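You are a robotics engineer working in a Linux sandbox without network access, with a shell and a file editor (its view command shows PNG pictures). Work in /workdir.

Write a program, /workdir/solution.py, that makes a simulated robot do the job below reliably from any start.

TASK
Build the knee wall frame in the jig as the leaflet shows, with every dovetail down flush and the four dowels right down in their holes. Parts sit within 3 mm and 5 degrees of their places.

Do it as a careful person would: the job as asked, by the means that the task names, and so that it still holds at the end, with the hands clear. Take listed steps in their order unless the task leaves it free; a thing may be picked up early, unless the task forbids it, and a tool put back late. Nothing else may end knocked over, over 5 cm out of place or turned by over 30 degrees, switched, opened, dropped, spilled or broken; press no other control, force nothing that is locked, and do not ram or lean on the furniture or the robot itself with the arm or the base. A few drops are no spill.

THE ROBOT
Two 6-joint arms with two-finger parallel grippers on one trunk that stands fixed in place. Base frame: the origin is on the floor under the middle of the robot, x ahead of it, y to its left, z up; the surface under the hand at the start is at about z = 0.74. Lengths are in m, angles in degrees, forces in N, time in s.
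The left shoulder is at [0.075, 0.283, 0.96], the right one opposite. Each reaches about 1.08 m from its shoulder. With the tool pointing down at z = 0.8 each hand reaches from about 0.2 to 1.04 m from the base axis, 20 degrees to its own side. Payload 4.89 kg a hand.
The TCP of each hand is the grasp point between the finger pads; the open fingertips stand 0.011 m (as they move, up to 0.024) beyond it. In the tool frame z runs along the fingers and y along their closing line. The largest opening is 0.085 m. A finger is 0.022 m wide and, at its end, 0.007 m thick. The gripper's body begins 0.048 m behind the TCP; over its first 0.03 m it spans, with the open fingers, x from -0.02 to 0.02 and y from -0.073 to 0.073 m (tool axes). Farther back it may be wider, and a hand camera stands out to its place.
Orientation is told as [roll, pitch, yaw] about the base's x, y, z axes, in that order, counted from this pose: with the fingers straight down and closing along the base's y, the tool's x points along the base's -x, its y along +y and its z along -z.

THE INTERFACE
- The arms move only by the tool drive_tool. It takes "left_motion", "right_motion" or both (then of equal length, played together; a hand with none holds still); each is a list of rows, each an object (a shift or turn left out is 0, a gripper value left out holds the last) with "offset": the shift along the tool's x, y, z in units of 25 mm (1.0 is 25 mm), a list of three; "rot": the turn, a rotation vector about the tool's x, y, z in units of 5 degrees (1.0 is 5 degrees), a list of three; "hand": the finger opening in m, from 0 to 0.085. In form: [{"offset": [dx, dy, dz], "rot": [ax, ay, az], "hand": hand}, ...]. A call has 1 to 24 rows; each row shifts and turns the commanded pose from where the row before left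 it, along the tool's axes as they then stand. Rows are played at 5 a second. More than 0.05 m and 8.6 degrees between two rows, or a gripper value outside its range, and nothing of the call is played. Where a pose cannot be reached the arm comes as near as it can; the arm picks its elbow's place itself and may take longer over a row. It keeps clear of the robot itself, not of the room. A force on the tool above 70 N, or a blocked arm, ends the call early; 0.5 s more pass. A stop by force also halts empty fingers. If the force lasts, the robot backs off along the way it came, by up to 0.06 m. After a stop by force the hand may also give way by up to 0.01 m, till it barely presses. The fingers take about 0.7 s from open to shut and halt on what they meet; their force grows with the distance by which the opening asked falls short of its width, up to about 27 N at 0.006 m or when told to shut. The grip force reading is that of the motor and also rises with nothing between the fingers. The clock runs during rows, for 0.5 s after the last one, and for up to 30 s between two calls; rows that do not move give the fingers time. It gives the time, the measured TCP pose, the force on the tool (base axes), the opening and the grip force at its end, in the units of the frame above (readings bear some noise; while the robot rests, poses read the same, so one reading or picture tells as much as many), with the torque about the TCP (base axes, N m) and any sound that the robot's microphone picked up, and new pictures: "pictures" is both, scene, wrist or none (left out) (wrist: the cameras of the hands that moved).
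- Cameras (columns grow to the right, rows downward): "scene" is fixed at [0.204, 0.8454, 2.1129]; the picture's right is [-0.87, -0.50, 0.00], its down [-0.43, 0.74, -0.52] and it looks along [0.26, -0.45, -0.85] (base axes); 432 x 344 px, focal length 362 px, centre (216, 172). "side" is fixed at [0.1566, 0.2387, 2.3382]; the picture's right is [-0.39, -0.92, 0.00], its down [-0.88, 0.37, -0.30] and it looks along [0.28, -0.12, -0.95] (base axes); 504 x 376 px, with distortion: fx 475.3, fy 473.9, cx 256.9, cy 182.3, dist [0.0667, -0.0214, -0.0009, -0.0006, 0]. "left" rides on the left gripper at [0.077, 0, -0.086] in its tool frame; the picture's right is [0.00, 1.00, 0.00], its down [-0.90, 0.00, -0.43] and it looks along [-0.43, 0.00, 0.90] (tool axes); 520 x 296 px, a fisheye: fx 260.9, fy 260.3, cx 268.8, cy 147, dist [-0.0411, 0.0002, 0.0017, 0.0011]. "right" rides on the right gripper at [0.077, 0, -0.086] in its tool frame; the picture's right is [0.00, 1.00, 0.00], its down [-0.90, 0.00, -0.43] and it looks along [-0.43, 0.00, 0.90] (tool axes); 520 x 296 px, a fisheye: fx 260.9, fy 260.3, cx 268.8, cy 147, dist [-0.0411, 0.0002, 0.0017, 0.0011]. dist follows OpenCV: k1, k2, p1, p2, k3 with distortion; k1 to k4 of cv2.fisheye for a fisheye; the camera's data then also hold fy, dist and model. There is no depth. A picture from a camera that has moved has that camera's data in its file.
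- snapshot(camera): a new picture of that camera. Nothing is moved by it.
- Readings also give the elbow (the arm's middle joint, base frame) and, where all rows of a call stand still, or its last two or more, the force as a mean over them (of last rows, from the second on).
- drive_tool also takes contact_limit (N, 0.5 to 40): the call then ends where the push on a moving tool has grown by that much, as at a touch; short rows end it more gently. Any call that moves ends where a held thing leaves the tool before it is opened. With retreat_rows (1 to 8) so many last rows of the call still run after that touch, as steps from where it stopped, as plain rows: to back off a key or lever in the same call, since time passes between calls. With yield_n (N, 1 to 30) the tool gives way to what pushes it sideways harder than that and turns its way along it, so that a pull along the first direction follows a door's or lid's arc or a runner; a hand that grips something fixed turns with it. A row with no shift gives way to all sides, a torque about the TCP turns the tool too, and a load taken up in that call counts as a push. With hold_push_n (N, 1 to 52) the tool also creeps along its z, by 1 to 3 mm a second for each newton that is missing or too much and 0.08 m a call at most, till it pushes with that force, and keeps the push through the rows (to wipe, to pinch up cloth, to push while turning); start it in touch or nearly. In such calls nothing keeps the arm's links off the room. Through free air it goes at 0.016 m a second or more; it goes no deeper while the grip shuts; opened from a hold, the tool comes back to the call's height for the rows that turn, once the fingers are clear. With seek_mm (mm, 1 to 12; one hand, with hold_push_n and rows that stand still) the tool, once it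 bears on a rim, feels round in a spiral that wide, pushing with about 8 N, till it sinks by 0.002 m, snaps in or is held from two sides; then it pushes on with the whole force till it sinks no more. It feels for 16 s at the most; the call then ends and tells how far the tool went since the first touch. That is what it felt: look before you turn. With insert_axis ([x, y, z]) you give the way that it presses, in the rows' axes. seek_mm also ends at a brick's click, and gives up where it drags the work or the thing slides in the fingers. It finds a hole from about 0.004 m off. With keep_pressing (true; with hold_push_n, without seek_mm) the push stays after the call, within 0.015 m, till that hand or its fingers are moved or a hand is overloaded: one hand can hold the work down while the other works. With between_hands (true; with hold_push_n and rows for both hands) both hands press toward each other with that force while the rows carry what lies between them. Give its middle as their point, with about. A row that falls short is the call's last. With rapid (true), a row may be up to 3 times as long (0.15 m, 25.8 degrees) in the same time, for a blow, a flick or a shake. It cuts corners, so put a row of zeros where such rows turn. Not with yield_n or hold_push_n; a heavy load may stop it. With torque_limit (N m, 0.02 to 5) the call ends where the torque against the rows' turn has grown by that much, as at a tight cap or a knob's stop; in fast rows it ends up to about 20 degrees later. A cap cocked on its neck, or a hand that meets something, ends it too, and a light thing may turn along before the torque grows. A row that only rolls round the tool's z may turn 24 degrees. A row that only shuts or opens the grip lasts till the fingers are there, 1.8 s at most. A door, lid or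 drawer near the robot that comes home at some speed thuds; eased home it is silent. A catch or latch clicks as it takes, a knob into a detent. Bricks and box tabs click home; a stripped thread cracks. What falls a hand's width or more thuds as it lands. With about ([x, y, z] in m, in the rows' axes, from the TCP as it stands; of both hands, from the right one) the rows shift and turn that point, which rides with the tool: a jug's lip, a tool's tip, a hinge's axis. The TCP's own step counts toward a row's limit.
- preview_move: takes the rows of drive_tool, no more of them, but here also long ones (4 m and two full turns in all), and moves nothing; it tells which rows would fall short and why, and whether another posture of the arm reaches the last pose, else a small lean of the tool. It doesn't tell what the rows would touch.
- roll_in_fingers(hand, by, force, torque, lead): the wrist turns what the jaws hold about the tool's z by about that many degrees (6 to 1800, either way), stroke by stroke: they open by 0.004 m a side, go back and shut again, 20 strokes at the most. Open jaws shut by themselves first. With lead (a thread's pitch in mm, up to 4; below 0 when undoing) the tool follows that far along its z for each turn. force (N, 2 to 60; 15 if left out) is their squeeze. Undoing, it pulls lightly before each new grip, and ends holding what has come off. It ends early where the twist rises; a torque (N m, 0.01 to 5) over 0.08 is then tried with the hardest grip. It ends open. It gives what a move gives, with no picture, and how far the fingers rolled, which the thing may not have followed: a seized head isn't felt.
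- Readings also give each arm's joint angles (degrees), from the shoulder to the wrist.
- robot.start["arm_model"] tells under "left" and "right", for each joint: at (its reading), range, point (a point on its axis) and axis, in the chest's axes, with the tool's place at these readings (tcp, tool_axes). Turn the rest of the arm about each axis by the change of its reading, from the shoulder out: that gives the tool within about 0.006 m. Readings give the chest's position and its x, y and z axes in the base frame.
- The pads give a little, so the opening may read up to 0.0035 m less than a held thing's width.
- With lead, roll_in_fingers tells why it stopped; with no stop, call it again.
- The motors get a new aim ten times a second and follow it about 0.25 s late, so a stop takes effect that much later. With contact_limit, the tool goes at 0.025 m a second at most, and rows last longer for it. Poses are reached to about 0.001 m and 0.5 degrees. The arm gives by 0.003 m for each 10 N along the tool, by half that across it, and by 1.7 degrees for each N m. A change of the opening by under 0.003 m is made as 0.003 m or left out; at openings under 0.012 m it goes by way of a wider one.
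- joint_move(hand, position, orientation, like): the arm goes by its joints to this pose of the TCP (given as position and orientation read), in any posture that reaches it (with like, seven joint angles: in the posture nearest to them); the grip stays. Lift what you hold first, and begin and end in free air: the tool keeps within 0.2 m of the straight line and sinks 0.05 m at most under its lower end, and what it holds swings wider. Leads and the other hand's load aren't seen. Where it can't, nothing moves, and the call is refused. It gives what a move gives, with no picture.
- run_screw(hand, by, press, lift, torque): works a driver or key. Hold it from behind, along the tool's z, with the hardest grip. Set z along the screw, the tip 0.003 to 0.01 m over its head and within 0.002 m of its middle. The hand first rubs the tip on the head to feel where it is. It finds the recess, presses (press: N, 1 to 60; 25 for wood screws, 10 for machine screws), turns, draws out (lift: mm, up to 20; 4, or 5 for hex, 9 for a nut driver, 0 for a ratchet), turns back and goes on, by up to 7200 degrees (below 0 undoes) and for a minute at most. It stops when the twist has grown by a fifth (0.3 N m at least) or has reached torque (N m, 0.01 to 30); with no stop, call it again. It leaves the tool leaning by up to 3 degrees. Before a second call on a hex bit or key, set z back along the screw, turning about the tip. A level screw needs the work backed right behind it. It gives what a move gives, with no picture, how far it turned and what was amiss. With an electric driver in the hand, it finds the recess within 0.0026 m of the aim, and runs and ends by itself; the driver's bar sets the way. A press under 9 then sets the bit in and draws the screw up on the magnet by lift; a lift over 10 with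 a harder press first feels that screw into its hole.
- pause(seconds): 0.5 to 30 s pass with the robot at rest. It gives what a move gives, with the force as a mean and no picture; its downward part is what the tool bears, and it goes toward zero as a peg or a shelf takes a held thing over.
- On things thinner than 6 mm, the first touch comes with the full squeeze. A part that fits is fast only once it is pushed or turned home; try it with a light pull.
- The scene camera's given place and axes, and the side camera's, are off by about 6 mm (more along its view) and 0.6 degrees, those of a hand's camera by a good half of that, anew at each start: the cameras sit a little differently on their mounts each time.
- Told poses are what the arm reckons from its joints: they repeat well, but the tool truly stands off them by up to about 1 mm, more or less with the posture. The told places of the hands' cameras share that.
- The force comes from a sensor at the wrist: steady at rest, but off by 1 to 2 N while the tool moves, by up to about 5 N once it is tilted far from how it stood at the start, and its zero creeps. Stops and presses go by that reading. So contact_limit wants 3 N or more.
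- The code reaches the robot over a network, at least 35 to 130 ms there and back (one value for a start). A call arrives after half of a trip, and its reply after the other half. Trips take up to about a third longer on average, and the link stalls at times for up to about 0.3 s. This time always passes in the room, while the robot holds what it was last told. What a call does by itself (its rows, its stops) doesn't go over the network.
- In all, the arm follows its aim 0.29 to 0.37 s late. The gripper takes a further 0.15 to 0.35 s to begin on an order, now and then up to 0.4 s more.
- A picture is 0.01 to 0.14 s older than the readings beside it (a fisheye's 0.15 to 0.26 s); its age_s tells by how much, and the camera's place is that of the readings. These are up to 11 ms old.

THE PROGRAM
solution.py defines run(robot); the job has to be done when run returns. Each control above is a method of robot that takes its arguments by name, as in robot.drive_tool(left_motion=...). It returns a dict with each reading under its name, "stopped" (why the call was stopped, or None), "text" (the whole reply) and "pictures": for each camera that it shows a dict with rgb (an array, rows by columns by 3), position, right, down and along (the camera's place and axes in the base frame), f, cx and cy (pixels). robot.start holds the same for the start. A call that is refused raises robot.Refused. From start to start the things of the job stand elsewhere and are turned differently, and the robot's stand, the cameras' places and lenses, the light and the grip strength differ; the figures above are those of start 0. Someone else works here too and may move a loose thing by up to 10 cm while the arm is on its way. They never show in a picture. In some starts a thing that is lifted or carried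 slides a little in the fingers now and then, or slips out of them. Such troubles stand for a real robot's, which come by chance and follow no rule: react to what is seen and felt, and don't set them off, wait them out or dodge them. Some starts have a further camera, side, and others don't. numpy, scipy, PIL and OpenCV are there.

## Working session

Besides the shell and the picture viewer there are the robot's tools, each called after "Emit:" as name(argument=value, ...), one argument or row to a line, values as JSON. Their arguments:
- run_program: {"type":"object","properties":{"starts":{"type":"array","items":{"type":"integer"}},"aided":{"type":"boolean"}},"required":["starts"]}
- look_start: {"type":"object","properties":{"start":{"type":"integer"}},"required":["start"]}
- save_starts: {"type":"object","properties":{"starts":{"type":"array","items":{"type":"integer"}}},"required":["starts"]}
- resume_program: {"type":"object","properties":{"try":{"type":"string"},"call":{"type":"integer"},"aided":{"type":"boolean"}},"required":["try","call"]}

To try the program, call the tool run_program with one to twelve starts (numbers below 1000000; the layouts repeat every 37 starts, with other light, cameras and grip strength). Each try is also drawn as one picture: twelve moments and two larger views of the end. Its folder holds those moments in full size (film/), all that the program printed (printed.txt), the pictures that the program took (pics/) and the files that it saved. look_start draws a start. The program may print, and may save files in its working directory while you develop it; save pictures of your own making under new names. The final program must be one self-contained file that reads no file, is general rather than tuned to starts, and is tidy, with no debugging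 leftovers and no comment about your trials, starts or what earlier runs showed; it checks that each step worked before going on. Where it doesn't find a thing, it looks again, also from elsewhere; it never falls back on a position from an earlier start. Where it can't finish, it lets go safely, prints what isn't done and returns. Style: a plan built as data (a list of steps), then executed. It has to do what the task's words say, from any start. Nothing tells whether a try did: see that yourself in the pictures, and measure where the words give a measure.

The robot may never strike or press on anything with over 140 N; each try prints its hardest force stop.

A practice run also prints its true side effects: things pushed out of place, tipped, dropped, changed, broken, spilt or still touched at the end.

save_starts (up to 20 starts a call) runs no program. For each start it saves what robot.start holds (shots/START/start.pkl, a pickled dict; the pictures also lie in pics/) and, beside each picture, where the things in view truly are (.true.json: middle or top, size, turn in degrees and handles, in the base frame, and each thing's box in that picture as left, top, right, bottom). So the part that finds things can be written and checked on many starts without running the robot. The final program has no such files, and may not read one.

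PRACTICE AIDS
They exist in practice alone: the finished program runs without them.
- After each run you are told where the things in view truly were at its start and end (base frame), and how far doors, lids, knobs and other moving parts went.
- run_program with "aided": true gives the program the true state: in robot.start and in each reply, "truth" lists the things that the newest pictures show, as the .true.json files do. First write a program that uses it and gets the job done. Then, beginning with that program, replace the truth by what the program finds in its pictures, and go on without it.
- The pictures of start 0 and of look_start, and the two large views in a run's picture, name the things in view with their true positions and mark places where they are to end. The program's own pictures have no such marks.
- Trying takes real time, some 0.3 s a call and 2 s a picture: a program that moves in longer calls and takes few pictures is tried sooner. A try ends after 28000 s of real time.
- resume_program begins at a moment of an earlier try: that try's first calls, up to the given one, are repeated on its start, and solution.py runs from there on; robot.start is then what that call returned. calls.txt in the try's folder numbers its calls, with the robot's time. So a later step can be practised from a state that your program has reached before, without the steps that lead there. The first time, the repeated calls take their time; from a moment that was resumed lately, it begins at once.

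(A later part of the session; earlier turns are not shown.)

```bash
cd /workdir; cat src/b_vis.py
```

```text
# ---------------------------------------------------------------- pictures

@dataclass(eq=False)
class Camera:
    """What is learnt about a hand camera: the error of its mount and the colour it gives the table."""
    mount: np.ndarray
    grey: np.ndarray


class View:
    """One picture of a hand camera, with the tool's pose at that moment."""

    def __init__(self, camera, picture, tool, opening):
        self.camera, self.lens, self.tool, self.rgb = camera, picture, tool, picture["rgb"]
        axes = np.array([picture["right"], picture["down"], picture["along"]]).T
        self.told = compose(Rotation.from_matrix(axes).as_matrix(), picture["position"])
        self.field = np.zeros(self.rgb.shape[:2], np.uint8)
        cv2.circle(self.field, (round(picture["cx"]), round(picture["cy"])), round(1.04 * picture["f"]), 1, -1)
        self.field[[0, 1, -2, -1]] = self.field[:, [0, 1, -2, -1]] = 0
        self.clear = self.field & ~self._fingers(opening)

    def _fingers(self, opening):
        tip, pad = fingertip_reach(opening), opening / 2
        finger = [(0.013, pad - 0.003, tip + 0.002), (0.013, pad + 0.010, tip + 0.002),
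                  (0.016, pad + 0.015, tip - 0.035), (0.016, pad - 0.003, tip - 0.045)]
        links = [(0.02, pad - 0.001, tip - 0.04), (0.02, pad + 0.034, tip - 0.039),
                 (0.02, 0.075, -0.08), (0.02, 0.006, -0.07)]
        mask = np.zeros_like(self.field)
        for hull, side in product((finger, links), (1, -1)):
            corners = [(k * x, side * y, z) for x, y, z in hull for k in (1, -1)]
            pixels = self.project(apply(inverse(self.pose) @ self.tool, corners))
            cv2.fillConvexPoly(mask, cv2.convexHull(pixels.astype(np.int32)), 1)
        return mask

    @property
    def pose(self):
        return self.told @ self.camera.mount

    @property
    def image(self):
        """The picture in units of the table's grey."""
        return self.rgb / self.camera.grey.astype(np.float32)

    def project(self, points):
        """Pixel indices (column, row) of points in the camera's frame."""
        lens = self.lens
        radius = np.hypot(points[..., 0], points[..., 1]) + 1e-12
        angle = np.minimum(np.arctan2(radius, points[..., 2]), 1.4)
        scale = angle * np.polyval([*lens["dist"][::-1], 1], angle ** 2) / radius
        return np.stack([lens["cx"] - 0.5 + lens["f"] * scale * points[..., 0],
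                         lens["cy"] - 0.5 + lens["fy"] * scale * points[..., 1]], axis=-1).astype(np.float32)

    def look_at(self, points):
        """The colour at a grid of points in the base frame, and which of them are in clear view."""
        pixels = self.project(apply(inverse(self.pose), points))
        return (cv2.remap(self.image, pixels, None, cv2.INTER_LINEAR),
                cv2.remap(self.clear, pixels, None, cv2.INTER_NEAREST) > 0)


def table_grey(views):
    grid = Grid((0.7, 0), (0.4, 0.65), 0.01)
    colours = np.vstack([colour[seen] for colour, seen in (view.look_at(grid.at(TABLE)) for view in views)])
    warmth = colours[:, 0] / (colours[:, 2] + 1e-3)
    cool = colours[warmth < np.median(warmth)]
    low, high = np.percentile(cool[:, 1], (60, 85))
    return np.median(cool[(cool[:, 1] >= low) & (cool[:, 1] <= high)], axis=0) * views[0].camera.grey


# ---------------------------------------------------------------- fitting shapes to edges

@dataclass
class Match:
    """How far (in pixels) the edges in a picture lie from those of a thing, and what moves them."""
    offset: np.ndarray
    weight: np.ndarray
    found: np.ndarray
    crosswise: np.ndarray
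    by_thing: np.ndarray
    by_camera: np.ndarray


def step_height(drop, shape, held):
    """How strong an edge is. A held timber lies in the hand's shade, so any change of colour counts."""
    return np.linalg.norm(drop, axis=-1) * 0.7 if held and isinstance(shape, Bar) else drop @ shape.colour


def match_edges(view, image, camera, thing, reach, held):
    """Looks across each of the thing's edges for the strongest step within reach pixels."""
    shape, relative = thing.shape, inverse(camera) @ thing.pose
    edges = shape.edges(inverse(relative)[:3, 3])
    rotation, focal = relative[:3, :3], view.lens["f"]
    points = apply(relative, edges.points)
    pixels = view.project(points)
    seen = cv2.remap(view.field if held else view.clear, pixels[None], None, cv2.INTER_NEAREST)[0] > 0
    if seen.sum() < 4:
        return None
    points, pixels, rays = points[seen], pixels[seen], unit(points[seen])
    normal = unit(np.cross(rays, edges.along[seen] @ rotation.T))
    normal *= np.sign(np.sum(normal * (edges.outward[seen] @ rotation.T), axis=1))[:, None]
    across = view.project(rays + normal / focal) - pixels
    along = view.project(rays + np.cross(normal, rays) / focal) - pixels
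    steps = np.arange(-reach - 1, reach + 1.01, 0.25, dtype=np.float32)
    lines = pixels[:, None] + steps[:, None] * across[:, None]
    profile = sum(cv2.remap(image, lines + k * along[:, None], None, cv2.INTER_CUBIC) for k in (-1, 0, 1)) / 3
    drop = step_height(profile[:, :-6] - profile[:, 6:], shape, held)
    peak = np.clip(drop.argmax(axis=1), 1, drop.shape[1] - 2)
    before, top, after = (drop[np.arange(len(peak)), peak + k] for k in (-1, 0, 1))
    found = (top > shape.contrast) & (top >= before) & (top >= after)
    offset = steps[3:-3][peak] + 0.125 * np.clip((before - after) / (before - 2 * top + after - 1e-9), -1, 1)
    gain = normal * focal / np.linalg.norm(points, axis=1)[:, None]
    own = gain @ rotation
    return Match(offset, edges.weight[seen], found, edges.crosswise[seen],
                 np.c_[own, np.radians(np.cross(edges.points[seen], own))],
                 -np.c_[gain, np.radians(np.cross(points, gain))])


def fit(views, things, reaches=(6, 4, 3, 2, 2), calibrate=False, held=False):
    """Moves the things, and with calibrate the camera mounts, until their edges lie on those seen.

    Each thing's support is then the share of its edges that the pictures bear out.
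    """
    cameras = list(dict.fromkeys(view.camera for view in views))
    wobble = (3e-4,) * 3 + (0.04,) * 3 if len(views) > 1 else (1e-6,) * 6
    mount = (0.004, 0.004, 0.007) + (0.5,) * 3 if calibrate else (1e-6,) * 6
    slack = np.array([thing.slack for thing in things] + [wobble] * len(views) + [mount] * len(cameras))
    twists = np.zeros(slack.shape)
    poses, mounts = [thing.pose for thing in things], [camera.mount for camera in cameras]
    images = [view.image for view in views]
    for reach in reaches:
        normal, gradient = np.diag(slack.ravel() ** -2.0), -(twists / slack ** 2).ravel()
        tally = np.zeros((len(things), 2, 2))
        for (v, view), (t, thing) in product(enumerate(views, len(things)), enumerate(things)):
            match = match_edges(view, images[v - len(things)], view.pose @ twisted(twists[v]), thing, reach, held)
            if match is None:
                continue
            blocks = (t, v, len(things) + len(views) + cameras.index(view.camera))
            columns = np.concatenate([6 * block + np.arange(6) for block in blocks])
            jacobian = np.hstack([match.by_thing, match.by_camera, match.by_camera])
            scale = reach / 4
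            weight = match.weight * match.found / (scale ** 2 + match.offset ** 2)
            normal[np.ix_(columns, columns)] += jacobian.T @ (jacobian * weight[:, None])
            gradient[columns] += jacobian.T @ (weight * match.offset)
            near = match.found & (np.abs(match.offset) < 0.6 * reach)
            np.add.at(tally[t], match.crosswise.astype(int), np.c_[match.weight * near, match.weight])
        twists += np.linalg.solve(normal, gradient).reshape(-1, 6)
        for thing, start, twist, counts in zip(things, poses, twists, tally):
            thing.pose = start @ twisted(twist)
            thing.support = (counts[:, 0] + 0.15) / (counts[:, 1] + 0.3)
        for camera, start, twist in zip(cameras, mounts, twists[-len(cameras):]):
            camera.mount = start @ twisted(twist)


def scan(views, thing, poses, straddle, held=False):
    """Puts the thing at the one of many poses at which its edges show best."""
    poses, scores = np.array(poses), np.zeros((len(poses), 2, 2))
    for view in views:
        image = cv2.GaussianBlur(view.image, (0, 0), 1.5)
        edges = thing.shape.edges(apply(inverse(thing.pose), view.pose[:3, 3]))
        groups = np.c_[edges.crosswise, ~edges.crosswise] * edges.weight[:, None]
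        for first in range(0, len(poses), 1000):
            relative = inverse(view.pose) @ poses[first:first + 1000]
            inner, outer = (view.project((edges.points + k * straddle * edges.outward) @ relative[:, :3, :3].mT
                                         + relative[:, None, :3, 3]) for k in (-1, 1))
            seen = cv2.remap(view.field if held else view.clear, outer, None, cv2.INTER_NEAREST)
            drop = cv2.remap(image, inner, None, cv2.INTER_LINEAR) - cv2.remap(image, outer, None, cv2.INTER_LINEAR)
            strength = np.tanh(step_height(drop, thing.shape, held) / 0.3) * seen
            scores[first:first + 1000] += np.dstack([strength @ groups, seen @ groups])
    thing.pose = poses[np.sum(scores[..., 0] / (scores[..., 1] + 3), axis=1).argmax()]


def tipped_poses(tool, grip, play):
    """The ways in which a held thing can have both shifted and tipped between the pads."""
    shifts = np.zeros((41, 19, 4, 4))
    shifts[..., 0, 3], shifts[..., 2, 3] = np.mgrid[-play:play:41j, -0.012:0.024:19j]
    return tool @ np.vstack([shifts.reshape(-1, 4, 4) + pose(pitch=pitch) for pitch in range(-30, 31, 2)]) @ grip


def find_held(view, shape, grip):
    """The part between the pads: where it was, else slid, else tipped. None if it cannot be made out."""
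    last, found = view.tool @ grip, []
    searches = [(lambda: [last], 0), (lambda: [raised(last, rise) for rise in np.arange(-0.016, 0.024, 0.0005)], 0.05),
                (lambda: tipped_poses(view.tool, grip, min(shape.length / 2, 0.03)), 0.3)]
    for poses, handicap in searches:
        trusted = shape.kind is DOWEL and handicap < 0.1
        held = Thing(shape, last, (0.0002, 0.0005, 0.003, 0.3, 0.3, 0.3) if trusted else (0.003, 0.0005, 0.003, 0.3, 3, 0.3))
        scan([view], held, poses(), 0.0012, held=True)
        fit([view], [held], (6, 4, 3, 2, 2), held=True)
        found.append((min(held.support) - handicap, held))
        if min(held.support) > 0.7:
            break
    score, held = max(found, key=lambda entry: entry[0])
    return held if score > 0.4 else None


def find_hole(view, seat):
    """The dowel's seat, moved onto the hole that is seen there."""
    hole = Thing(HOLE, raised(seat, HOLE_DEPTH - DOWEL_LENGTH), (0.003, 0.003) + (1e-5,) * 4)
    fit([view], [hole], (5, 3, 2, 2))
    return raised(hole.pose, DOWEL_LENGTH - HOLE_DEPTH) if min(hole.support) > 0.6 else seat


# ---------------------------------------------------------------- searching the table

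class Grid:
    """A level raster over the table: rows run along y, columns along x."""

    def __init__(self, middle, half_size, cell=0.002):
        self.cell, self.corner = cell, np.subtract(middle, half_size)
        self.xy = np.dstack(np.meshgrid(*(np.arange(0, 2 * half, cell) for half in half_size))) + self.corner

    def at(self, z):
        return np.dstack([self.xy, np.full(self.xy.shape[:2], z)]).astype(np.float32)

    def fill(self, layer, corners, value):
        cv2.fillPoly(layer, [np.round((corners[:, :2] - self.corner) / self.cell).astype(np.int32)], value)

    def mean(self, layer, corners):
        mask = np.zeros(layer.shape, np.uint8)
        self.fill(mask, corners, 1)
        return cv2.mean(layer, mask)[0]


def woodiness(colour):
    return ramp(colour[..., 0] - 0.4 * colour[..., 2], 0.7, 1.05)


def yellowness(colour):
    return ramp((colour[..., 1] - colour[..., 2]) / (colour[..., 1] + 0.2), 0.3, 0.45)


def orangeness(colour):
    return ramp((colour[..., 0] - colour[..., 1]) / (colour[..., 0] + 0.1), 0.17, 0.26)


def evidence(views, points, quality):
    """A colour quality at a grid of points, one layer for each view; not a number where unseen."""
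    return np.array([np.where(seen, quality(colour), np.nan) for colour, seen in
                     (view.look_at(points) for view in views)], np.float32)


def agreed(layers):
    """What all views that see a point agree on: only a surface at that very point passes."""
    return np.nan_to_num(np.fmin.reduce(layers, axis=0))


def averaged(layers):
    return np.nansum(layers, axis=0) / (np.isfinite(layers).sum(axis=0) + 0.3)


def find_jig(views):
    grid = Grid((0.65, 0), (0.5, 0.7), 0.004)
    yellow = averaged(evidence(views, grid.at(BOARD + 0.018), yellowness)).astype(np.float32)
    stencil, best = Grid((0, 0), (0.362, 0.362), grid.cell), (0.4, None)
    for yaw in range(-44, 45, 2):
        kernel = np.zeros(stencil.xy.shape[:2], np.float32)
        for outline in JIG.outlines:
            stencil.fill(kernel, apply(pose(yaw=yaw), np.pad(outline, ((0, 0), (0, 1)))), 1)
        _, score, _, (column, row) = cv2.minMaxLoc(cv2.filter2D(yellow, -1, kernel / kernel.sum()))
        if score > best[0]:
            best = score, Thing(JIG, pose(*grid.xy[row, column], FRAME_TOP, yaw=yaw))
    return best[1]


def find_leaflet(views, jig):
    """Looks for the leaflet in the strip of table behind the jig."""
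    places = product(np.arange(0.24, 0.44, 0.008), np.arange(-0.1, 0.45, 0.008), range(-12, 13, 3))
    poses = [jig.pose @ pose(x, y, TABLE - FRAME_TOP, yaw=yaw) for x, y, yaw in places]
    leaflet = Thing(LEAFLET, poses[0])
    scan(views, leaflet, poses, 0.006)
    fit(views, [leaflet])
    return leaflet


def bar_scores(layer, cell, length, width):
    """For each cell, how well a bar along x with its middle there explains the layer."""
    def band(long, wide, dx=0.0, dy=0.0):
        size = tuple(2 * round(side / cell / 2 - 0.5) + 1 for side in (long, wide))
        return np.roll(cv2.blur(layer, size), (round(dy / cell), round(dx / cell)), axis=(0, 1))

    inside = np.minimum(*(band(length / 2 - 0.015, width - 0.01, k * (length / 4 - 0.008)) for k in (1, -1)))
    tips = sum(band(0.01, 0.014, k * (length / 2 - 0.008)) - band(0.01, 0.014, k * (length / 2 + 0.007))
               for k in (1, -1))
    sides = sum(band(length - 0.03, 0.006, 0, k * (width / 2 + 0.005)) for k in (1, -1))
    return 0.6 * inside + 0.2 * tips - 0.35 * sides


def find_bars(grid, layer, length, width=WIDTH):
    """Yields (score, x, y, yaw) of the best places for a bar of this size, the best first."""
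    rows, columns = np.nonzero(cv2.erode(layer, np.ones((7, 7))) > 0.5)
    if not len(rows):
        return []
    found = []
    for yaw in np.arange(0, 180, np.clip(0.8 / length, 1.5, 6)):
        turn = cv2.getRotationMatrix2D((0, 0), yaw, 1)
        cells = np.c_[columns, rows] @ turn[:, :2].T
        turn[:, 2] = 40 - cells.min(axis=0)
        size = np.ptp(cells, axis=0).astype(int) + 80
        scores = bar_scores(cv2.warpAffine(layer, turn, tuple(size)), grid.cell, length, width)
        peaks = np.argwhere((scores > 0.5) & (scores == cv2.dilate(scores, np.ones((15, 15)))))
        places = (peaks[:, ::-1] - turn[:, 2]) @ turn[:, :2] * grid.cell + grid.corner
        found += [(scores[tuple(peak)], *place, yaw) for peak, place in zip(peaks, places)]
    return sorted(found, reverse=True)


def socket_pattern(views, thing):
    """How much darker the places of the thing's sockets are than those where it should have none."""
    places = list(product({x for x, _ in thing.shape.sockets} | {0}, (1, -1)))
    if thing.shape is END_STUD:
        places += product((-0.088, 0.088), (1, -1))
    patch = np.array(list(product((-0.004, 0, 0.004), (0.009, 0.012), (0,))))
    points = np.array([apply(thing.pose, patch * (1, side, 1) + (x, 0, 0)) for x, side in places], np.float32)
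    light = averaged(evidence(views, points, lambda colour: colour[..., 0]))
    light, cut = light.mean(axis=1), np.array([place in thing.shape.sockets for place in places])
    if not cut.any():
        return 1.0
    return float(np.mean(light[~cut]) + np.min(light[~cut])) / 2 - np.mean(light[cut])


def find_timbers(views, grid, wanted):
    """Timbers of the wanted shapes that stand upright on the table."""
    top, timbers = TABLE + HEIGHT, []
    layer = agreed(evidence(views, grid.at(top), woodiness))
    for length in sorted({shape.length for shape in wanted}, reverse=True):
        shapes = [shape for shape in dict.fromkeys(wanted) if shape.length == length]
        missing = sum(shape.length == length for shape in wanted)
        for _, x, y, yaw in find_bars(grid, layer, length):
            options = [Thing(shape, pose(x, y, top, yaw=yaw + turn)) for shape in shapes for turn in (0, 180)]
            if not missing or grid.mean(layer, footprint(options[0], -0.012)) < 0.6:
                continue
            timber = max(options, key=lambda option: socket_pattern(views, option))
            fit(views, [timber])
            if min(timber.support) > 0.7:
                grid.fill(layer, footprint(timber, 0.004), 0)
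                timbers.append(timber)
                missing -= 1
    return timbers


def find_racked_dowels(views, grid, known):
    """Dowels that stand in the rack: thin orange things that all views see at one spot."""
    layer = np.mean([averaged(evidence(views, grid.at(RACKED_DOWEL_TOP - depth), orangeness))
                     for depth in (0.008, 0.018, 0.028)], axis=0).astype(np.float32)
    for thing in known:
        grid.fill(layer, footprint(thing, 0.008), 0)
    spots = cv2.blur(layer, (3, 3)) - cv2.blur(layer, (17, 17))
    dowels = []
    for row, column in np.argwhere((spots > 0.45) & (spots == cv2.dilate(spots, np.ones((13, 13))))):
        dowel = Thing(RACKED_DOWEL, pose(*grid.xy[row, column], RACKED_DOWEL_TOP), (0.005, 0.005) + (1e-5,) * 4)
        fit(views, [dowel], (3, 2, 2))
        if dowel.support[0] > 0.65:
            dowels.append(dowel)
    return dowels


# ---------------------------------------------------------------- searching for what has fallen

def relief(views, grid):
    """Points on wooden surfaces, each at the height at which the views agree best on the grain."""
    def features(view):
        image = view.image
        light = np.log(image.mean(axis=2) + 0.1)
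        grain = cv2.GaussianBlur(light, (0, 0), 0.7) - cv2.GaussianBlur(light, (0, 0), 3)
        grain /= np.sqrt(cv2.GaussianBlur(grain ** 2, (0, 0), 3) + 1e-4)
        wood = ramp((image[..., 0] - image[..., 2]) / (image[..., 0] + 0.1), 0.08, 0.16) * ramp(image[..., 0], 0.45, 0.7)
        return np.dstack([grain, wood, light, view.clear]).astype(np.float32)

    images, heights, scores = [features(view) for view in views], np.arange(TABLE + 0.02, TABLE + 0.17, 0.002), []
    for z in heights:
        pixels = [view.project(apply(inverse(view.pose).astype(np.float32), grid.at(z))) for view in views]
        samples = np.array([cv2.remap(image, where, None, cv2.INTER_LINEAR) for image, where in zip(images, pixels)])
        grain, wood, light, clear = np.moveaxis(samples, -1, 0)
        seen = (clear > 0.99).astype(np.float32)
        count, own = seen.sum(axis=0), (seen * grain ** 2).sum(axis=0)
        pairs = np.maximum(count - 1, 1)
        alike = cv2.blur(((seen * grain).sum(axis=0) ** 2 - own) / pairs, (7, 7)) / (cv2.blur(own, (7, 7)) + 0.3)
        spread = np.sqrt((seen * (light - (seen * light).sum(axis=0) / (pairs + 1)) ** 2).sum(axis=0) / pairs)
        scores.append((alike - cv2.blur(spread, (3, 3))) * ((seen * (1 - wood)).sum(axis=0) < 0.7) * (count >= 3))
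    return np.dstack([grid.xy, heights[np.argmax(scores, axis=0)]]), np.max(scores, axis=0) > 0.4


def main_plane(points):
    """The pose of the plane, facing up, on which most of the points lie, and those points in it."""
    triples = points[np.random.default_rng(0).integers(len(points), size=(300, 3))]
    normals = unit(np.cross(triples[:, 1] - triples[:, 0], triples[:, 2] - triples[:, 0]))
    close = np.abs(normals @ points.T - np.sum(normals * triples[:, 0], axis=1)[:, None]) < 0.002
    near = close[np.argmax(close.sum(axis=1) * (np.abs(normals[:, 2]) > 0.6))]
    for _ in range(3):
        middle = points[near].mean(axis=0)
        along, _, normal = np.linalg.svd(points[near] - middle, full_matrices=False)[2]
        near = np.abs((points - middle) @ normal) < 0.0025
    normal = normal * np.sign(normal[2])
    plane = compose(np.c_[along, np.cross(normal, along), normal], middle)
    return plane, apply(inverse(plane), points[near])


def cover_with(points, shapes, cell):
    """For each shape, the poses in the points' plane at which its upper face covers them best."""
    placings = []
    turns = np.arange(-4, 4.1, 1) if np.ptp(points[:, 0]) > 0.17 else np.arange(0, 180, 3)
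    for shape in shapes:
        size = tuple(2 * round(side / cell / 2 - 0.5) + 1 for side in (shape.body, shape.width))
        options = []
        for turn in turns:
            cells = apply(pose(yaw=-turn), points)[:, :2] / cell
            corner = cells.min(axis=0) - size
            layer = np.zeros((np.ptp(cells, axis=0) + 2 * np.array(size)).astype(int)[::-1], np.float32)
            np.add.at(layer, tuple(np.round(cells - corner).astype(int).T[::-1]), 1)
            inside = cv2.GaussianBlur(cv2.boxFilter(layer, -1, size, normalize=False), (0, 0), 1.5)
            _, count, _, place = cv2.minMaxLoc(inside)
            options.append((count / (np.prod(size) + len(points) - count), turn, *(place + corner) * cell))
        best = max(options)
        across = [option for option in options if abs(wrap(2 * (option[1] - best[1]))) > 120]
        placings += [(score, shape, pose(yaw=turn) @ pose(x, y)) for score, turn, x, y in [best, max(across or [best])]]
    return placings


def top_side_pattern(views, thing):
    """For a timber on its side: how much more its +y side than its -y side looks like its top."""
    timber, scores = thing.shape.kind, []
    for side in (1, -1):
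        if timber.tails:
            patch = product((-1, 1), (0.007, 0.01), (0.016, 0.021, 0.026))
            points = [[(end * (timber.body / 2 + x), side * y, -0.008) for end, x, y in patch]]
            scores.append(agreed(evidence(views, apply(thing.pose, points).astype(np.float32), woodiness)).mean())
            continue
        facing = [view for view in views if side * apply(inverse(thing.pose), view.pose[:3, 3])[1] > 0.07]
        rows = [(side * HEIGHT / 2, -0.008), (side * HEIGHT / 2, -0.03), (side * 0.02, 0)]
        points = [[(x + dx, y, z) for (x, _), dx in product(timber.sockets[1:4], (-0.025, 0, 0.025))] for y, z in rows]
        light = averaged(evidence(facing or views, apply(thing.pose, points).astype(np.float32), lambda c: c[..., 0]))
        light = light.reshape(3, -1, 3)
        scores.append(np.max(np.mean(1 - light[..., 1] / (light[..., ::2].mean(axis=2) + 0.05), axis=1)))
    return scores[0] - scores[1]


def identify(views, plane, placings, obstacles):
    """Of the timbers that could lie at these places, the one that the edges bear out best."""
    best, found = max(score for score, _, _ in placings), []
    for score, shape, place in placings:
        if score < max(0.8 * best, 0.3):
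            continue
        for turn in (0, 180):
            thing = Thing(shape, plane @ place @ pose(yaw=turn), ANY_WAY)
            fit(views, [thing], (5, 4, 3, 2, 2))
            if isinstance(shape, Timber):
                pattern = 0.1 + 0.2 * np.clip(socket_pattern(views, thing), -0.5, 0.5) * bool(shape.sockets)
            else:
                pattern = 0.2 * top_side_pattern(views, thing) if shape is shape.kind.on_side else 0
            if min(thing.support) > 0.45 and obstacles.room(thing.pose, bulk(shape, 0.016)) > 0.002:
                found.append((np.sum(thing.support) + score + pattern, thing))
    return max(found, key=lambda entry: entry[0])[1] if found else None


def find_strays(views, grid, wanted, known):
    """Timbers of the wanted shapes that lie any way, and the middles of wood that could not be made out."""
    points, sure = relief(views, grid)
    sure[sure] = Obstacles(known).distances(points[sure]) > 0.004
    strays, unknown, wanted = [], [], list(wanted)
    while wanted:
        solid = cv2.morphologyEx(sure.astype(np.uint8), cv2.MORPH_OPEN, np.ones((3, 3)))
        _, labels = cv2.connectedComponents(cv2.dilate(solid, np.ones((5, 5))))
        sizes = np.bincount(labels[solid > 0], minlength=1)
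        if sizes.max() < 200:
            break
        heap = (labels == sizes.argmax()) & (solid > 0)
        plane, face = main_plane(points[heap])
        shapes = [shape for timber in dict.fromkeys(wanted) for shape in (timber, timber.on_side, timber.upside_down)]
        stray = identify(views, plane, cover_with(face, shapes, grid.cell), Obstacles(known + strays))
        if stray:
            sure[sure] = Obstacles([stray]).distances(points[sure]) > 0.006
            wanted.remove(stray.shape.kind)
            strays.append(stray)
        if not stray or sure[heap].mean() > 0.8:
            sure &= ~heap
            unknown.append(plane[:3, 3])
    return strays, unknown


def levelled(views, thing):
    """The thing laid exactly flat, if it lies on the table or the board."""
    level = level_under(thing)
    if level is not None:
        thing = Thing(thing.shape, pose(*thing.pose[:2, 3], level + thing.shape.height, yaw=heading(thing.pose)))
        fit(views, [thing], (3, 2, 2))
    return thing


def find_lying_dowels(views, grid, known):
    """Dowels that lie on the table, the board or the frame."""
    found = []
    for level in (TABLE, BOARD, FRAME_TOP):
        layer = averaged(evidence(views, grid.at(level + DOWEL_RADIUS), orangeness)).astype(np.float32)
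        for turn in range(0, 180, 6):
            stencil = Grid((0, 0), (0.045, 0.045), grid.cell)
            core, rim = np.zeros((2, *stencil.xy.shape[:2]), np.float32)
            stencil.fill(rim, footprint(Thing(LYING_DOWEL, pose(yaw=turn)), 0.009), 1)
            stencil.fill(rim, footprint(Thing(LYING_DOWEL, pose(yaw=turn)), 0.003), 0)
            stencil.fill(core, footprint(Thing(LYING_DOWEL, pose(yaw=turn)), -0.003), 1)
            _, score, _, (column, row) = cv2.minMaxLoc(cv2.filter2D(layer, -1, core / core.sum() - rim / rim.sum()))
            found.append((score, *grid.xy[row, column], level + LYING_DOWEL.height, turn))
    for score, x, y, z, turn in sorted(found, reverse=True)[:4]:
        dowel = Thing(LYING_DOWEL, pose(x, y, z, yaw=turn), (0.004, 0.004, 1e-5, 0.01, 0.01, 6))
        fit(views, [dowel], (4, 3, 2, 2))
        resting = 0.002 < Obstacles(known).room(dowel.pose, bulk(LYING_DOWEL, 0.005)) < 0.008
        if score > 0.4 and min(dowel.support) > 0.4 and resting:
            return [dowel]
    return []
```

```bash
cd /workdir; cat src/c_arm.py; sed -n 1,260p src/d_job.py
```

```text
# ---------------------------------------------------------------- arms

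class Setback(Exception):
    """A step did not go as it should."""


def backed_off(tool, distance):
    return tool @ pose(z=-distance)


def yaw_and_lean(tool):
    """Splits the tool's orientation into a turn about the vertical and a lean (a rotation vector)."""
    x, y, z, w = Rotation.from_matrix((tool @ FINGERS_DOWN)[:3, :3]).as_quat()
    yaw = np.degrees(2 * np.arctan2(z, w))
    return yaw, twist_between(pose(yaw=yaw), tool @ FINGERS_DOWN)[3:]


class Arm:
    """One arm with its gripper and camera. Both arms share the robot's latest reply."""

    def __init__(self, robot, name, reply):
        self.robot, self.name, self.reply = robot, name, reply
        self.side = 1 if name == "left" else -1
        self.camera = Camera(np.eye(4), np.ones(3))
        model = robot.start["arm_model"][name]
        self.real_joints = np.any(model["axis"], axis=1)
        self.axes = unit(np.array(model["axis"])[self.real_joints])
        self.pivots = np.array(model["point"])[self.real_joints] + reply["chest position"]
        self.rest = np.array(model["at"])[self.real_joints]
        self.limits = np.array(model["range"])[self.real_joints] + (4, -4)
        self.limits[2, 0] = 18
        self.rest_tool = compose(np.array(model["tool_axes"]).T, np.add(model["tcp"], reply["chest position"]))

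    def reading(self, name):
        return self.reply[f"{self.name}_{name}"]

    @property
    def tool(self):
        return pose(*self.reading("position"), *self.reading("orientation")) @ FINGERS_DOWN

    def joints_for(self, tool):
        """Joint angles for a tool pose, and whether they reach it within their limits, the wrist well up."""
        joints, weight = self.rest.copy(), np.array([1, 1, 1, 0.005, 0.005, 0.005])
        for _ in range(30):
            chain, axes, pivots = np.eye(4), [], []
            for axis, pivot, angle in zip(self.axes, self.pivots, joints - self.rest):
                axes.append(chain[:3, :3] @ axis)
                pivots.append(apply(chain, pivot))
                turn = cv2.Rodrigues(axis * np.radians(angle))[0]
                chain = chain @ compose(turn, pivot - turn @ pivot)
            now = chain @ self.rest_tool
            error = (twist_between(now, tool).reshape(2, 3) @ now[:3, :3].T).ravel() * weight
            if np.abs(error).max() < 2e-4:
                break
            jacobian = np.c_[np.radians(np.cross(axes, now[:3, 3] - pivots)), axes].T * weight[:, None]
            change = np.linalg.solve(jacobian.T @ jacobian + 3e-8 * np.eye(6), jacobian.T @ error)
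            joints += change * min(1, 30 / np.abs(change).max())
            joints[2] = max(joints[2], 3)
        joints[5] = wrap(joints[5])
        within = np.all((joints > self.limits[:, 0]) & (joints < self.limits[:, 1]))
        return joints, bool(within and np.abs(error).max() < 2e-4 and np.min(pivots[:5], axis=0)[2] > LOWEST_WRIST)

    def reaches(self, *tools):
        return all(self.joints_for(tool)[1] for tool in tools)

    def _line(self, start, goal, stride):
        """Poses on a straight line, turning the way round that the last joint allows."""
        (yaw, lean), (goal_yaw, goal_lean) = yaw_and_lean(start), yaw_and_lean(goal)
        sense = -np.sign(self.axes[5] @ self.rest_tool[:3, 2])
        wrist_turn = sense * (self.joints_for(goal)[0][5] - self.joints_for(start)[0][5])
        turn, shift = wrist_turn + wrap(goal_yaw - yaw - wrist_turn), goal[:3, 3] - start[:3, 3]
        count = max(np.linalg.norm(shift) / stride, np.hypot(turn, np.linalg.norm(goal_lean - lean)) / 7.5, 1)
        return [pose(*start[:3, 3] + k * shift, yaw=yaw + k * turn)
                @ twisted(np.r_[0, 0, 0, lean + k * (goal_lean - lean)]) @ FINGERS_DOWN
                for k in np.linspace(0, 1, int(np.ceil(count)) + 1)[1:]]

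    def path(self, goals, stride):
        poses = [self.tool]
        for goal in goals:
            poses += self._line(poses[-1], goal, stride)
        return poses

    def _drive(self, rows, **options):
        try:
            self.reply.update(self.robot.drive_tool(**{f"{self.name}_motion": rows}, **options))
        except self.robot.Refused as refusal:
            raise Setback(f"the {self.name} arm refused a move: {refusal}") from refusal
        return self.reply["stopped"]

    def _follow(self, goals, stride, opening=None, **options):
        """Goes through the goals and tells why it stopped early, if it did."""
        path = self.path(goals, stride)
        twists = [twist_between(*pair) for pair in zip(path, path[1:] + path[-1:])]
        rows = [{"offset": (twist[:3] / 0.025).tolist(), "rot": (twist[3:] / 5).tolist()} for twist in twists]
        if opening is not None:
            rows[0]["hand"] = opening
        for first in range(0, len(rows), 24):
            stopped = self._drive(rows[first:first + 24], **options)
            if stopped:
                return stopped
        return None

    def move(self, *goals, stride=0.04, opening=None):
        stopped = self._follow(goals, stride, opening)
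        if stopped:
            raise Setback(f"the {self.name} arm was stopped: {stopped}")

    def settle(self, goal):
        """Moves to the goal and takes up what error is left."""
        for _ in range(3):
            self.move(goal, stride=0.02)
            error = np.abs(twist_between(self.tool, goal))
            if error[:3].max() < 0.0007 and error[3:].max() < 0.4:
                return
        if error[:3].max() > 0.003 or error[3:].max() > 1.5:
            raise Setback(f"the {self.name} arm does not get to its goal")

    def feel(self, goal, force, stride=0.003):
        """Moves gently toward the goal and tells whether something stopped it."""
        return bool(self._follow([goal], stride, contact_limit=force))

    def set_fingers(self, opening):
        self._drive([{"hand": opening}, {}])

    def look(self):
        self._drive([{}], pictures="wrist")
        return View(self.camera, self.reply["pictures"][self.name], self.tool, self.reading("finger_gap"))

    def rise(self):
        """Draws the empty hand back along its fingers and takes it up, drawn in where its reach demands."""
        if self.tool[2, 3] < TRAVEL_HEIGHT - 0.01:
            clear = backed_off(self.tool, min(0.05, TRAVEL_HEIGHT - self.tool[2, 3]))
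            goal = raised(clear, TRAVEL_HEIGHT - clear[2, 3])
            while not self.reaches(goal) and goal[0, 3] > 0.6:
                goal = pose(x=-0.02) @ goal
            self.move(clear, goal)


# ---------------------------------------------------------------- planning

@dataclass(eq=False)
class Route:
    """How to bring a part to a place. The seat is the carried shape's pose there."""
    cost: float
    arm: Arm
    part: Thing
    hold: Hold
    seat: np.ndarray = None
    grip: np.ndarray = None
    origin: np.ndarray = None
    setbacks: int = 0

    @property
    def shape(self):
        return self.part.shape.carried

    @property
    def grasp(self):
        return self.part.pose @ self.hold.tool

    @property
    def held(self):
        """Where the part is now."""
        return self.arm.tool @ self.grip

    def tool_for(self, matrix):
        return matrix @ inverse(self.grip)


def awkwardness(tool):
    """Least when the hand's camera is on the robot's side."""
    return abs(wrap(heading(tool) + 180)) / 40


class Bench:
    """What is known to be on the table, and the ways to move it."""

    def __init__(self, arms):
        self.arms, self.jig, self.leaflet, self.bounds = arms, None, None, None
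        self.loose, self.placed, self.failed = [], [], Counter()

    def things(self, without=None):
        return [self.jig, self.leaflet] + self.placed + [part for part in self.loose if part is not without]

    def seat(self, step):
        rise = DOWEL_LENGTH - HOLE_DEPTH if step.shape is DOWEL else 0
        return self.jig.pose @ pose(step.x, step.y, rise, yaw=step.yaw)

    def lift(self, part, matrix):
        """How far the part has to rise from this pose to pass over all the others."""
        shape = part.shape.carried
        tops = [footprint(other)[:, 2].max() for other in self.loose if other is not part]
        return max(tops + [FRAME_TOP]) + (0.04 if shape is DOWEL else 0.022) - apply(matrix, bulk(shape))[:, 2].min()

    def clears_leaflet(self, tool, points):
        return not self.leaflet or Obstacles([self.leaflet]).distances(apply(tool, points)).min() > 0.008

    def has_room(self, tool, hold, obstacles):
        """Whether the open hand can come to this pose along its fingers."""
        points = hand_points(hold.opening)
        return (all(obstacles.room(backed_off(tool, back), points) > hold.margin for back in (0, 0.02, 0.05))
                and self.clears_leaflet(tool, points))

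    @staticmethod
    def lifted(arm, grasp, lift):
        """Straight above the grasp, or as little nearer to the robot as its reach demands."""
        inward = unit((arm.pivots[0] - grasp[:3, 3]) * (1, 1, 0))
        goals = [pose(*inward * nearer) @ raised(grasp, lift) for nearer in (0, 0.015, 0.03)]
        return next((goal for goal in goals if arm.reaches(goal)), goals[-1])

    def takes(self, part, holds):
        """Yields the ways in which an arm can take the part up, the plainest first."""
        obstacles, routes = Obstacles(self.things(without=part)), []
        for arm, hold in product(self.arms, holds):
            grasp = part.pose @ hold.tool
            stretch = np.linalg.norm(grasp[:3, 3] - 0.249 * grasp[:3, 2] - arm.pivots[0])
            if stretch < 0.97:
                routes.append(Route(hold.cost + self.failed[hold] + 20 * stretch + awkwardness(grasp), arm, part, hold))
        for route in sorted(routes, key=lambda route: route.cost):
            arm, grasp = route.arm, route.grasp
            if self.has_room(grasp, route.hold, obstacles) and arm.reaches(grasp, backed_off(grasp, LOOK_BACK)):
                lift = self.lift(part, grasp @ route.hold.grip)
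                if arm.reaches(raised(grasp, 0.02), self.lifted(arm, grasp, lift)):
                    yield route

    def ending_at(self, route, seats):
        """The route with the handiest of these seats that its arm can set the part in, or None."""
        obstacles, tool_in_part = Obstacles(self.things(without=route.part)), inverse(route.hold.grip)
        for seat in sorted(seats, key=lambda seat: awkwardness(seat @ tool_in_part)):
            tool = seat @ tool_in_part
            above = raised(tool, self.lift(route.part, seat))
            if (self.has_room(tool, route.hold, obstacles) and self.clears_leaflet(above, PALM_POINTS)
                    and route.arm.reaches(above, tool, backed_off(tool, LOOK_BACK))):
                haul = np.linalg.norm(seat[:2, 3] - route.part.pose[:2, 3])
                swing = abs(wrap(heading(tool) - heading(route.grasp)))
                return Route(route.cost + 20 * haul + swing / 30, route.arm, route.part, route.hold, seat)
        return None

    def route(self, part, step):
        seats = [self.seat(step) @ pose(yaw=turn) for turn in step.shape.symmetries]
        routes = (self.ending_at(route, seats) for route in islice(self.takes(part, part.shape.holds), 150))
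        return next(filter(None, routes), None)

    def on_table(self, points):
        return np.all((points[:, :2] > self.bounds[0]) & (points[:, :2] < self.bounds[1]))

    def has_floor(self, part):
        """Whether the part lies flat, with free floor beside it to roll it over on and take it again."""
        shape, level = part.shape, level_under(part)
        if level is None:
            return False
        near = -shape.width / 2 - (shape.height if isinstance(shape, Toppled) else 0)
        floor = box_points((-shape.length / 2, near, -shape.height), (shape.length / 2, shape.width / 2, -shape.height), 0.015)
        around, under = apply(part.pose, floor), apply(part.pose, floor * (0.6, 1, 1))
        if not self.on_table(around):
            return False
        if level == BOARD and Obstacles([self.jig]).distances(under - (0, 0, 0.006)).max() > 0:
            return False
        return Obstacles(self.things(without=part), 0.024).distances(around + (0, 0, 0.006)).min() > 0

    def rolling(self, part):
        """A way to roll a toppled timber over where it lies, or None."""
        if not (isinstance(part.shape, Toppled) and self.has_floor(part)):
            return None
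        obstacles = Obstacles(self.things(without=part), 0.008)
        for route in self.takes(part, part.shape.fingertip_holds):
            tools = rolled(route.grasp, part)[::4]
            tools += [backed_off(tools[-1], 0.07), raised(backed_off(tools[-1], 0.07), 0.1)]
            points = hand_points(part.shape.width)
            if all(obstacles.room(tool, points) > 0.0005 for tool in tools) and route.arm.reaches(*tools):
                return route
        return None

    def supposing(self, part, matrix):
        """The bench and the part as they would be with the part at another pose."""
        bench, moved = copy(self), replace(part, pose=matrix)
        bench.loose = [moved if other is part else other for other in self.loose]
        return bench, moved

    def way_aside(self, part):
        """A route to a free place, at which the part can be set upright if it is not."""
        takes = list(islice(self.takes(part, part.shape.holds), 8))
        places = box_points((0.4, self.bounds[0][1]), (0.8, self.bounds[1][1]), 0.025) if takes else []
        places = sorted(places, key=lambda place: np.linalg.norm(place - part.pose[:2, 3]))
        for (x, y), level, yaw in product(places, (TABLE, BOARD), range(0, 360, 15)):
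            bench, moved = self.supposing(part, pose(x, y, level + part.shape.height, yaw=yaw))
            if bench.rolling(moved) if isinstance(part.shape, Toppled) else level == TABLE and bench.has_floor(moved):
                route = next(filter(None, (self.ending_at(take, [moved.pose]) for take in takes)), None)
                if route:
                    return route
        return None

    def way_out(self, part):
        """A route on which a hemmed-in timber is dragged by an end, or pushed, to where there is room to take it."""
        shape, obstacles = part.shape, Obstacles(self.things(without=part))
        roomy = [hold for hold in shape.holds if hold.cost < 60]
        routes = list(islice(self.takes(part, shape.end_holds), 4)) + list(self.takes(part, shape.pushes))
        for holds, route in product((roomy, shape.end_holds), routes):
            for move in slides(part, route.hold):
                bench, moved = self.supposing(part, move @ part.pose)
                tool, points = move @ route.grasp, apply(moved.pose, bulk(shape, 0.004))
                if (self.on_table(points) and obstacles.distances(points).min() > 0 and route.arm.reaches(tool)
                        and self.has_room(tool, route.hold, obstacles) and any(bench.takes(moved, holds))):
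                    return replace(route, seat=moved.pose)
        return None


def slides(part, hold):
    """Level moves in which the end at the hand swings aside and the part is pulled or pushed lengthwise."""
    end = np.sign(hold.tool[0, 3])
    far_end = pose(*apply(part.pose, (-end * part.shape.length / 2, 0, 0)), yaw=heading(part.pose))
    if hold.opening:
        ways = [(pull, side * swing) for pull in (0, 0.04, 0.08, 0.16) for swing in (0.03, 0.055, 0) for side in (1, -1)]
    else:
        ways = [(-push, side * 0.35 * push) for push in (0.04, 0.07, 0.11) for side in (1, -1, 0)]
    return [far_end @ pose(end * pull, yaw=np.degrees(swing / part.shape.length)) @ inverse(far_end)
            for pull, swing in ways if pull or swing]


def rolled(tool, part):
    """The tool's poses as it rolls the part over its lower edge on the -y side."""
    edge = part.pose @ pose(0, -part.shape.width / 2, -part.shape.height)
    return [edge @ pose(roll=angle) @ inverse(edge) @ tool for angle in np.linspace(0, ROLL_ANGLE, 13)]


def centred(grip):
    """The pads centre a held thing and square it up; it keeps its shift along them and its tilt."""
    across, up = np.array([0, np.sign(grip[1, 1]), 0]), unit(grip[:3, 2] * (1, 0, 1))
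    return compose(np.c_[np.cross(across, up), across, up], grip[:3, 3] * (1, 0, 1))


def is_seated(shape, matrix, seat):
    ends = np.array([(k * shape.length / 2, 0, 0) for k in (1, -1)])
    error = np.abs(apply(matrix, ends) - apply(seat, ends)).max(axis=0)
    return error[:2].max() < 0.004 and error[2] < 0.003


# ---------------------------------------------------------------- the job

class Builder:
    def __init__(self, robot, plan):
        reply = dict(robot.start)
        self.arms = [Arm(robot, name, reply) for name in ("right", "left")]
        self.bench, self.todo, self.leads, self.carrying = Bench(self.arms), list(plan), [], None

    # Getting about

    def travel(self, arm, goal, opening=None):
        """Goes straight to the goal, or by way of places nearer to the robot if the leaflet or the reach demands."""
        points, route = hand_points(WIDE_OPEN), self.carrying
        if route and route.arm is arm:
            points = np.vstack([points, apply(route.grip, bulk(route.shape))])
        else:
            arm.rise()
        for limit in (2, 0.85, 0.78, 0.7, 0.62, 0.54):
            goals = [pose(x=limit - tool[0, 3]) @ tool for tool in (arm.tool, goal) if tool[0, 3] > limit] + [goal]
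            path = arm.path(goals, 0.04)[1:-1]
            if all(self.bench.clears_leaflet(tool, points) for tool in path) and arm.reaches(*path):
                break
        arm.move(*goals, stride=0.03 if route else 0.04, opening=opening)

    def park(self, arm):
        goal = pose(0.35, 0.62 * arm.side, 1.1) @ FINGERS_DOWN
        if np.linalg.norm(arm.tool[:3, 3] - goal[:3, 3]) > 0.03:
            self.travel(arm, goal)

    def use(self, arm):
        for other in self.arms:
            if other is not arm:
                self.park(other)
        return arm

    def arm_for(self, site):
        return self.arms[int(site[1] > 0)]

    def look_from(self, arm, tool):
        self.travel(self.use(arm), tool, WIDE_OPEN)
        return arm.look()

    # Finding things

    def sweep(self, arm):
        """Pictures of the jig and of the arm's own side of the table."""
        side, middle = arm.side, 0.05 + 0.45 * arm.side
        stations = [(0.55, 0.05 + 0.1 * side, 1.24, 0, 20), (0.72, middle - 0.16 * side, 1.2, 0, 0),
                    (0.72, middle + 0.1 * side, 1.2, 0, 5), (0.65, middle - 0.05 * side, 1.15, 0, 20),
                    (0.45, middle + 0.18 * side, 1.22, 0, 15), (0.42, middle - 0.1 * side, 1.22, 0, 20),
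                    (0.62, middle - 0.05 * side, 1.15, 90 * side, 15)]
        views = [self.look_from(arm, camera_at(*station)) for station in stations]
        arm.camera.grey = table_grey(views)
        return views

    def study_jig(self, arm):
        """Close pictures of the stops from opposite sides, which show up the camera's mounting error."""
        views = []
        for x, yaws in ((-0.181, (90, -90)), (0.181, (-90, 90))):
```

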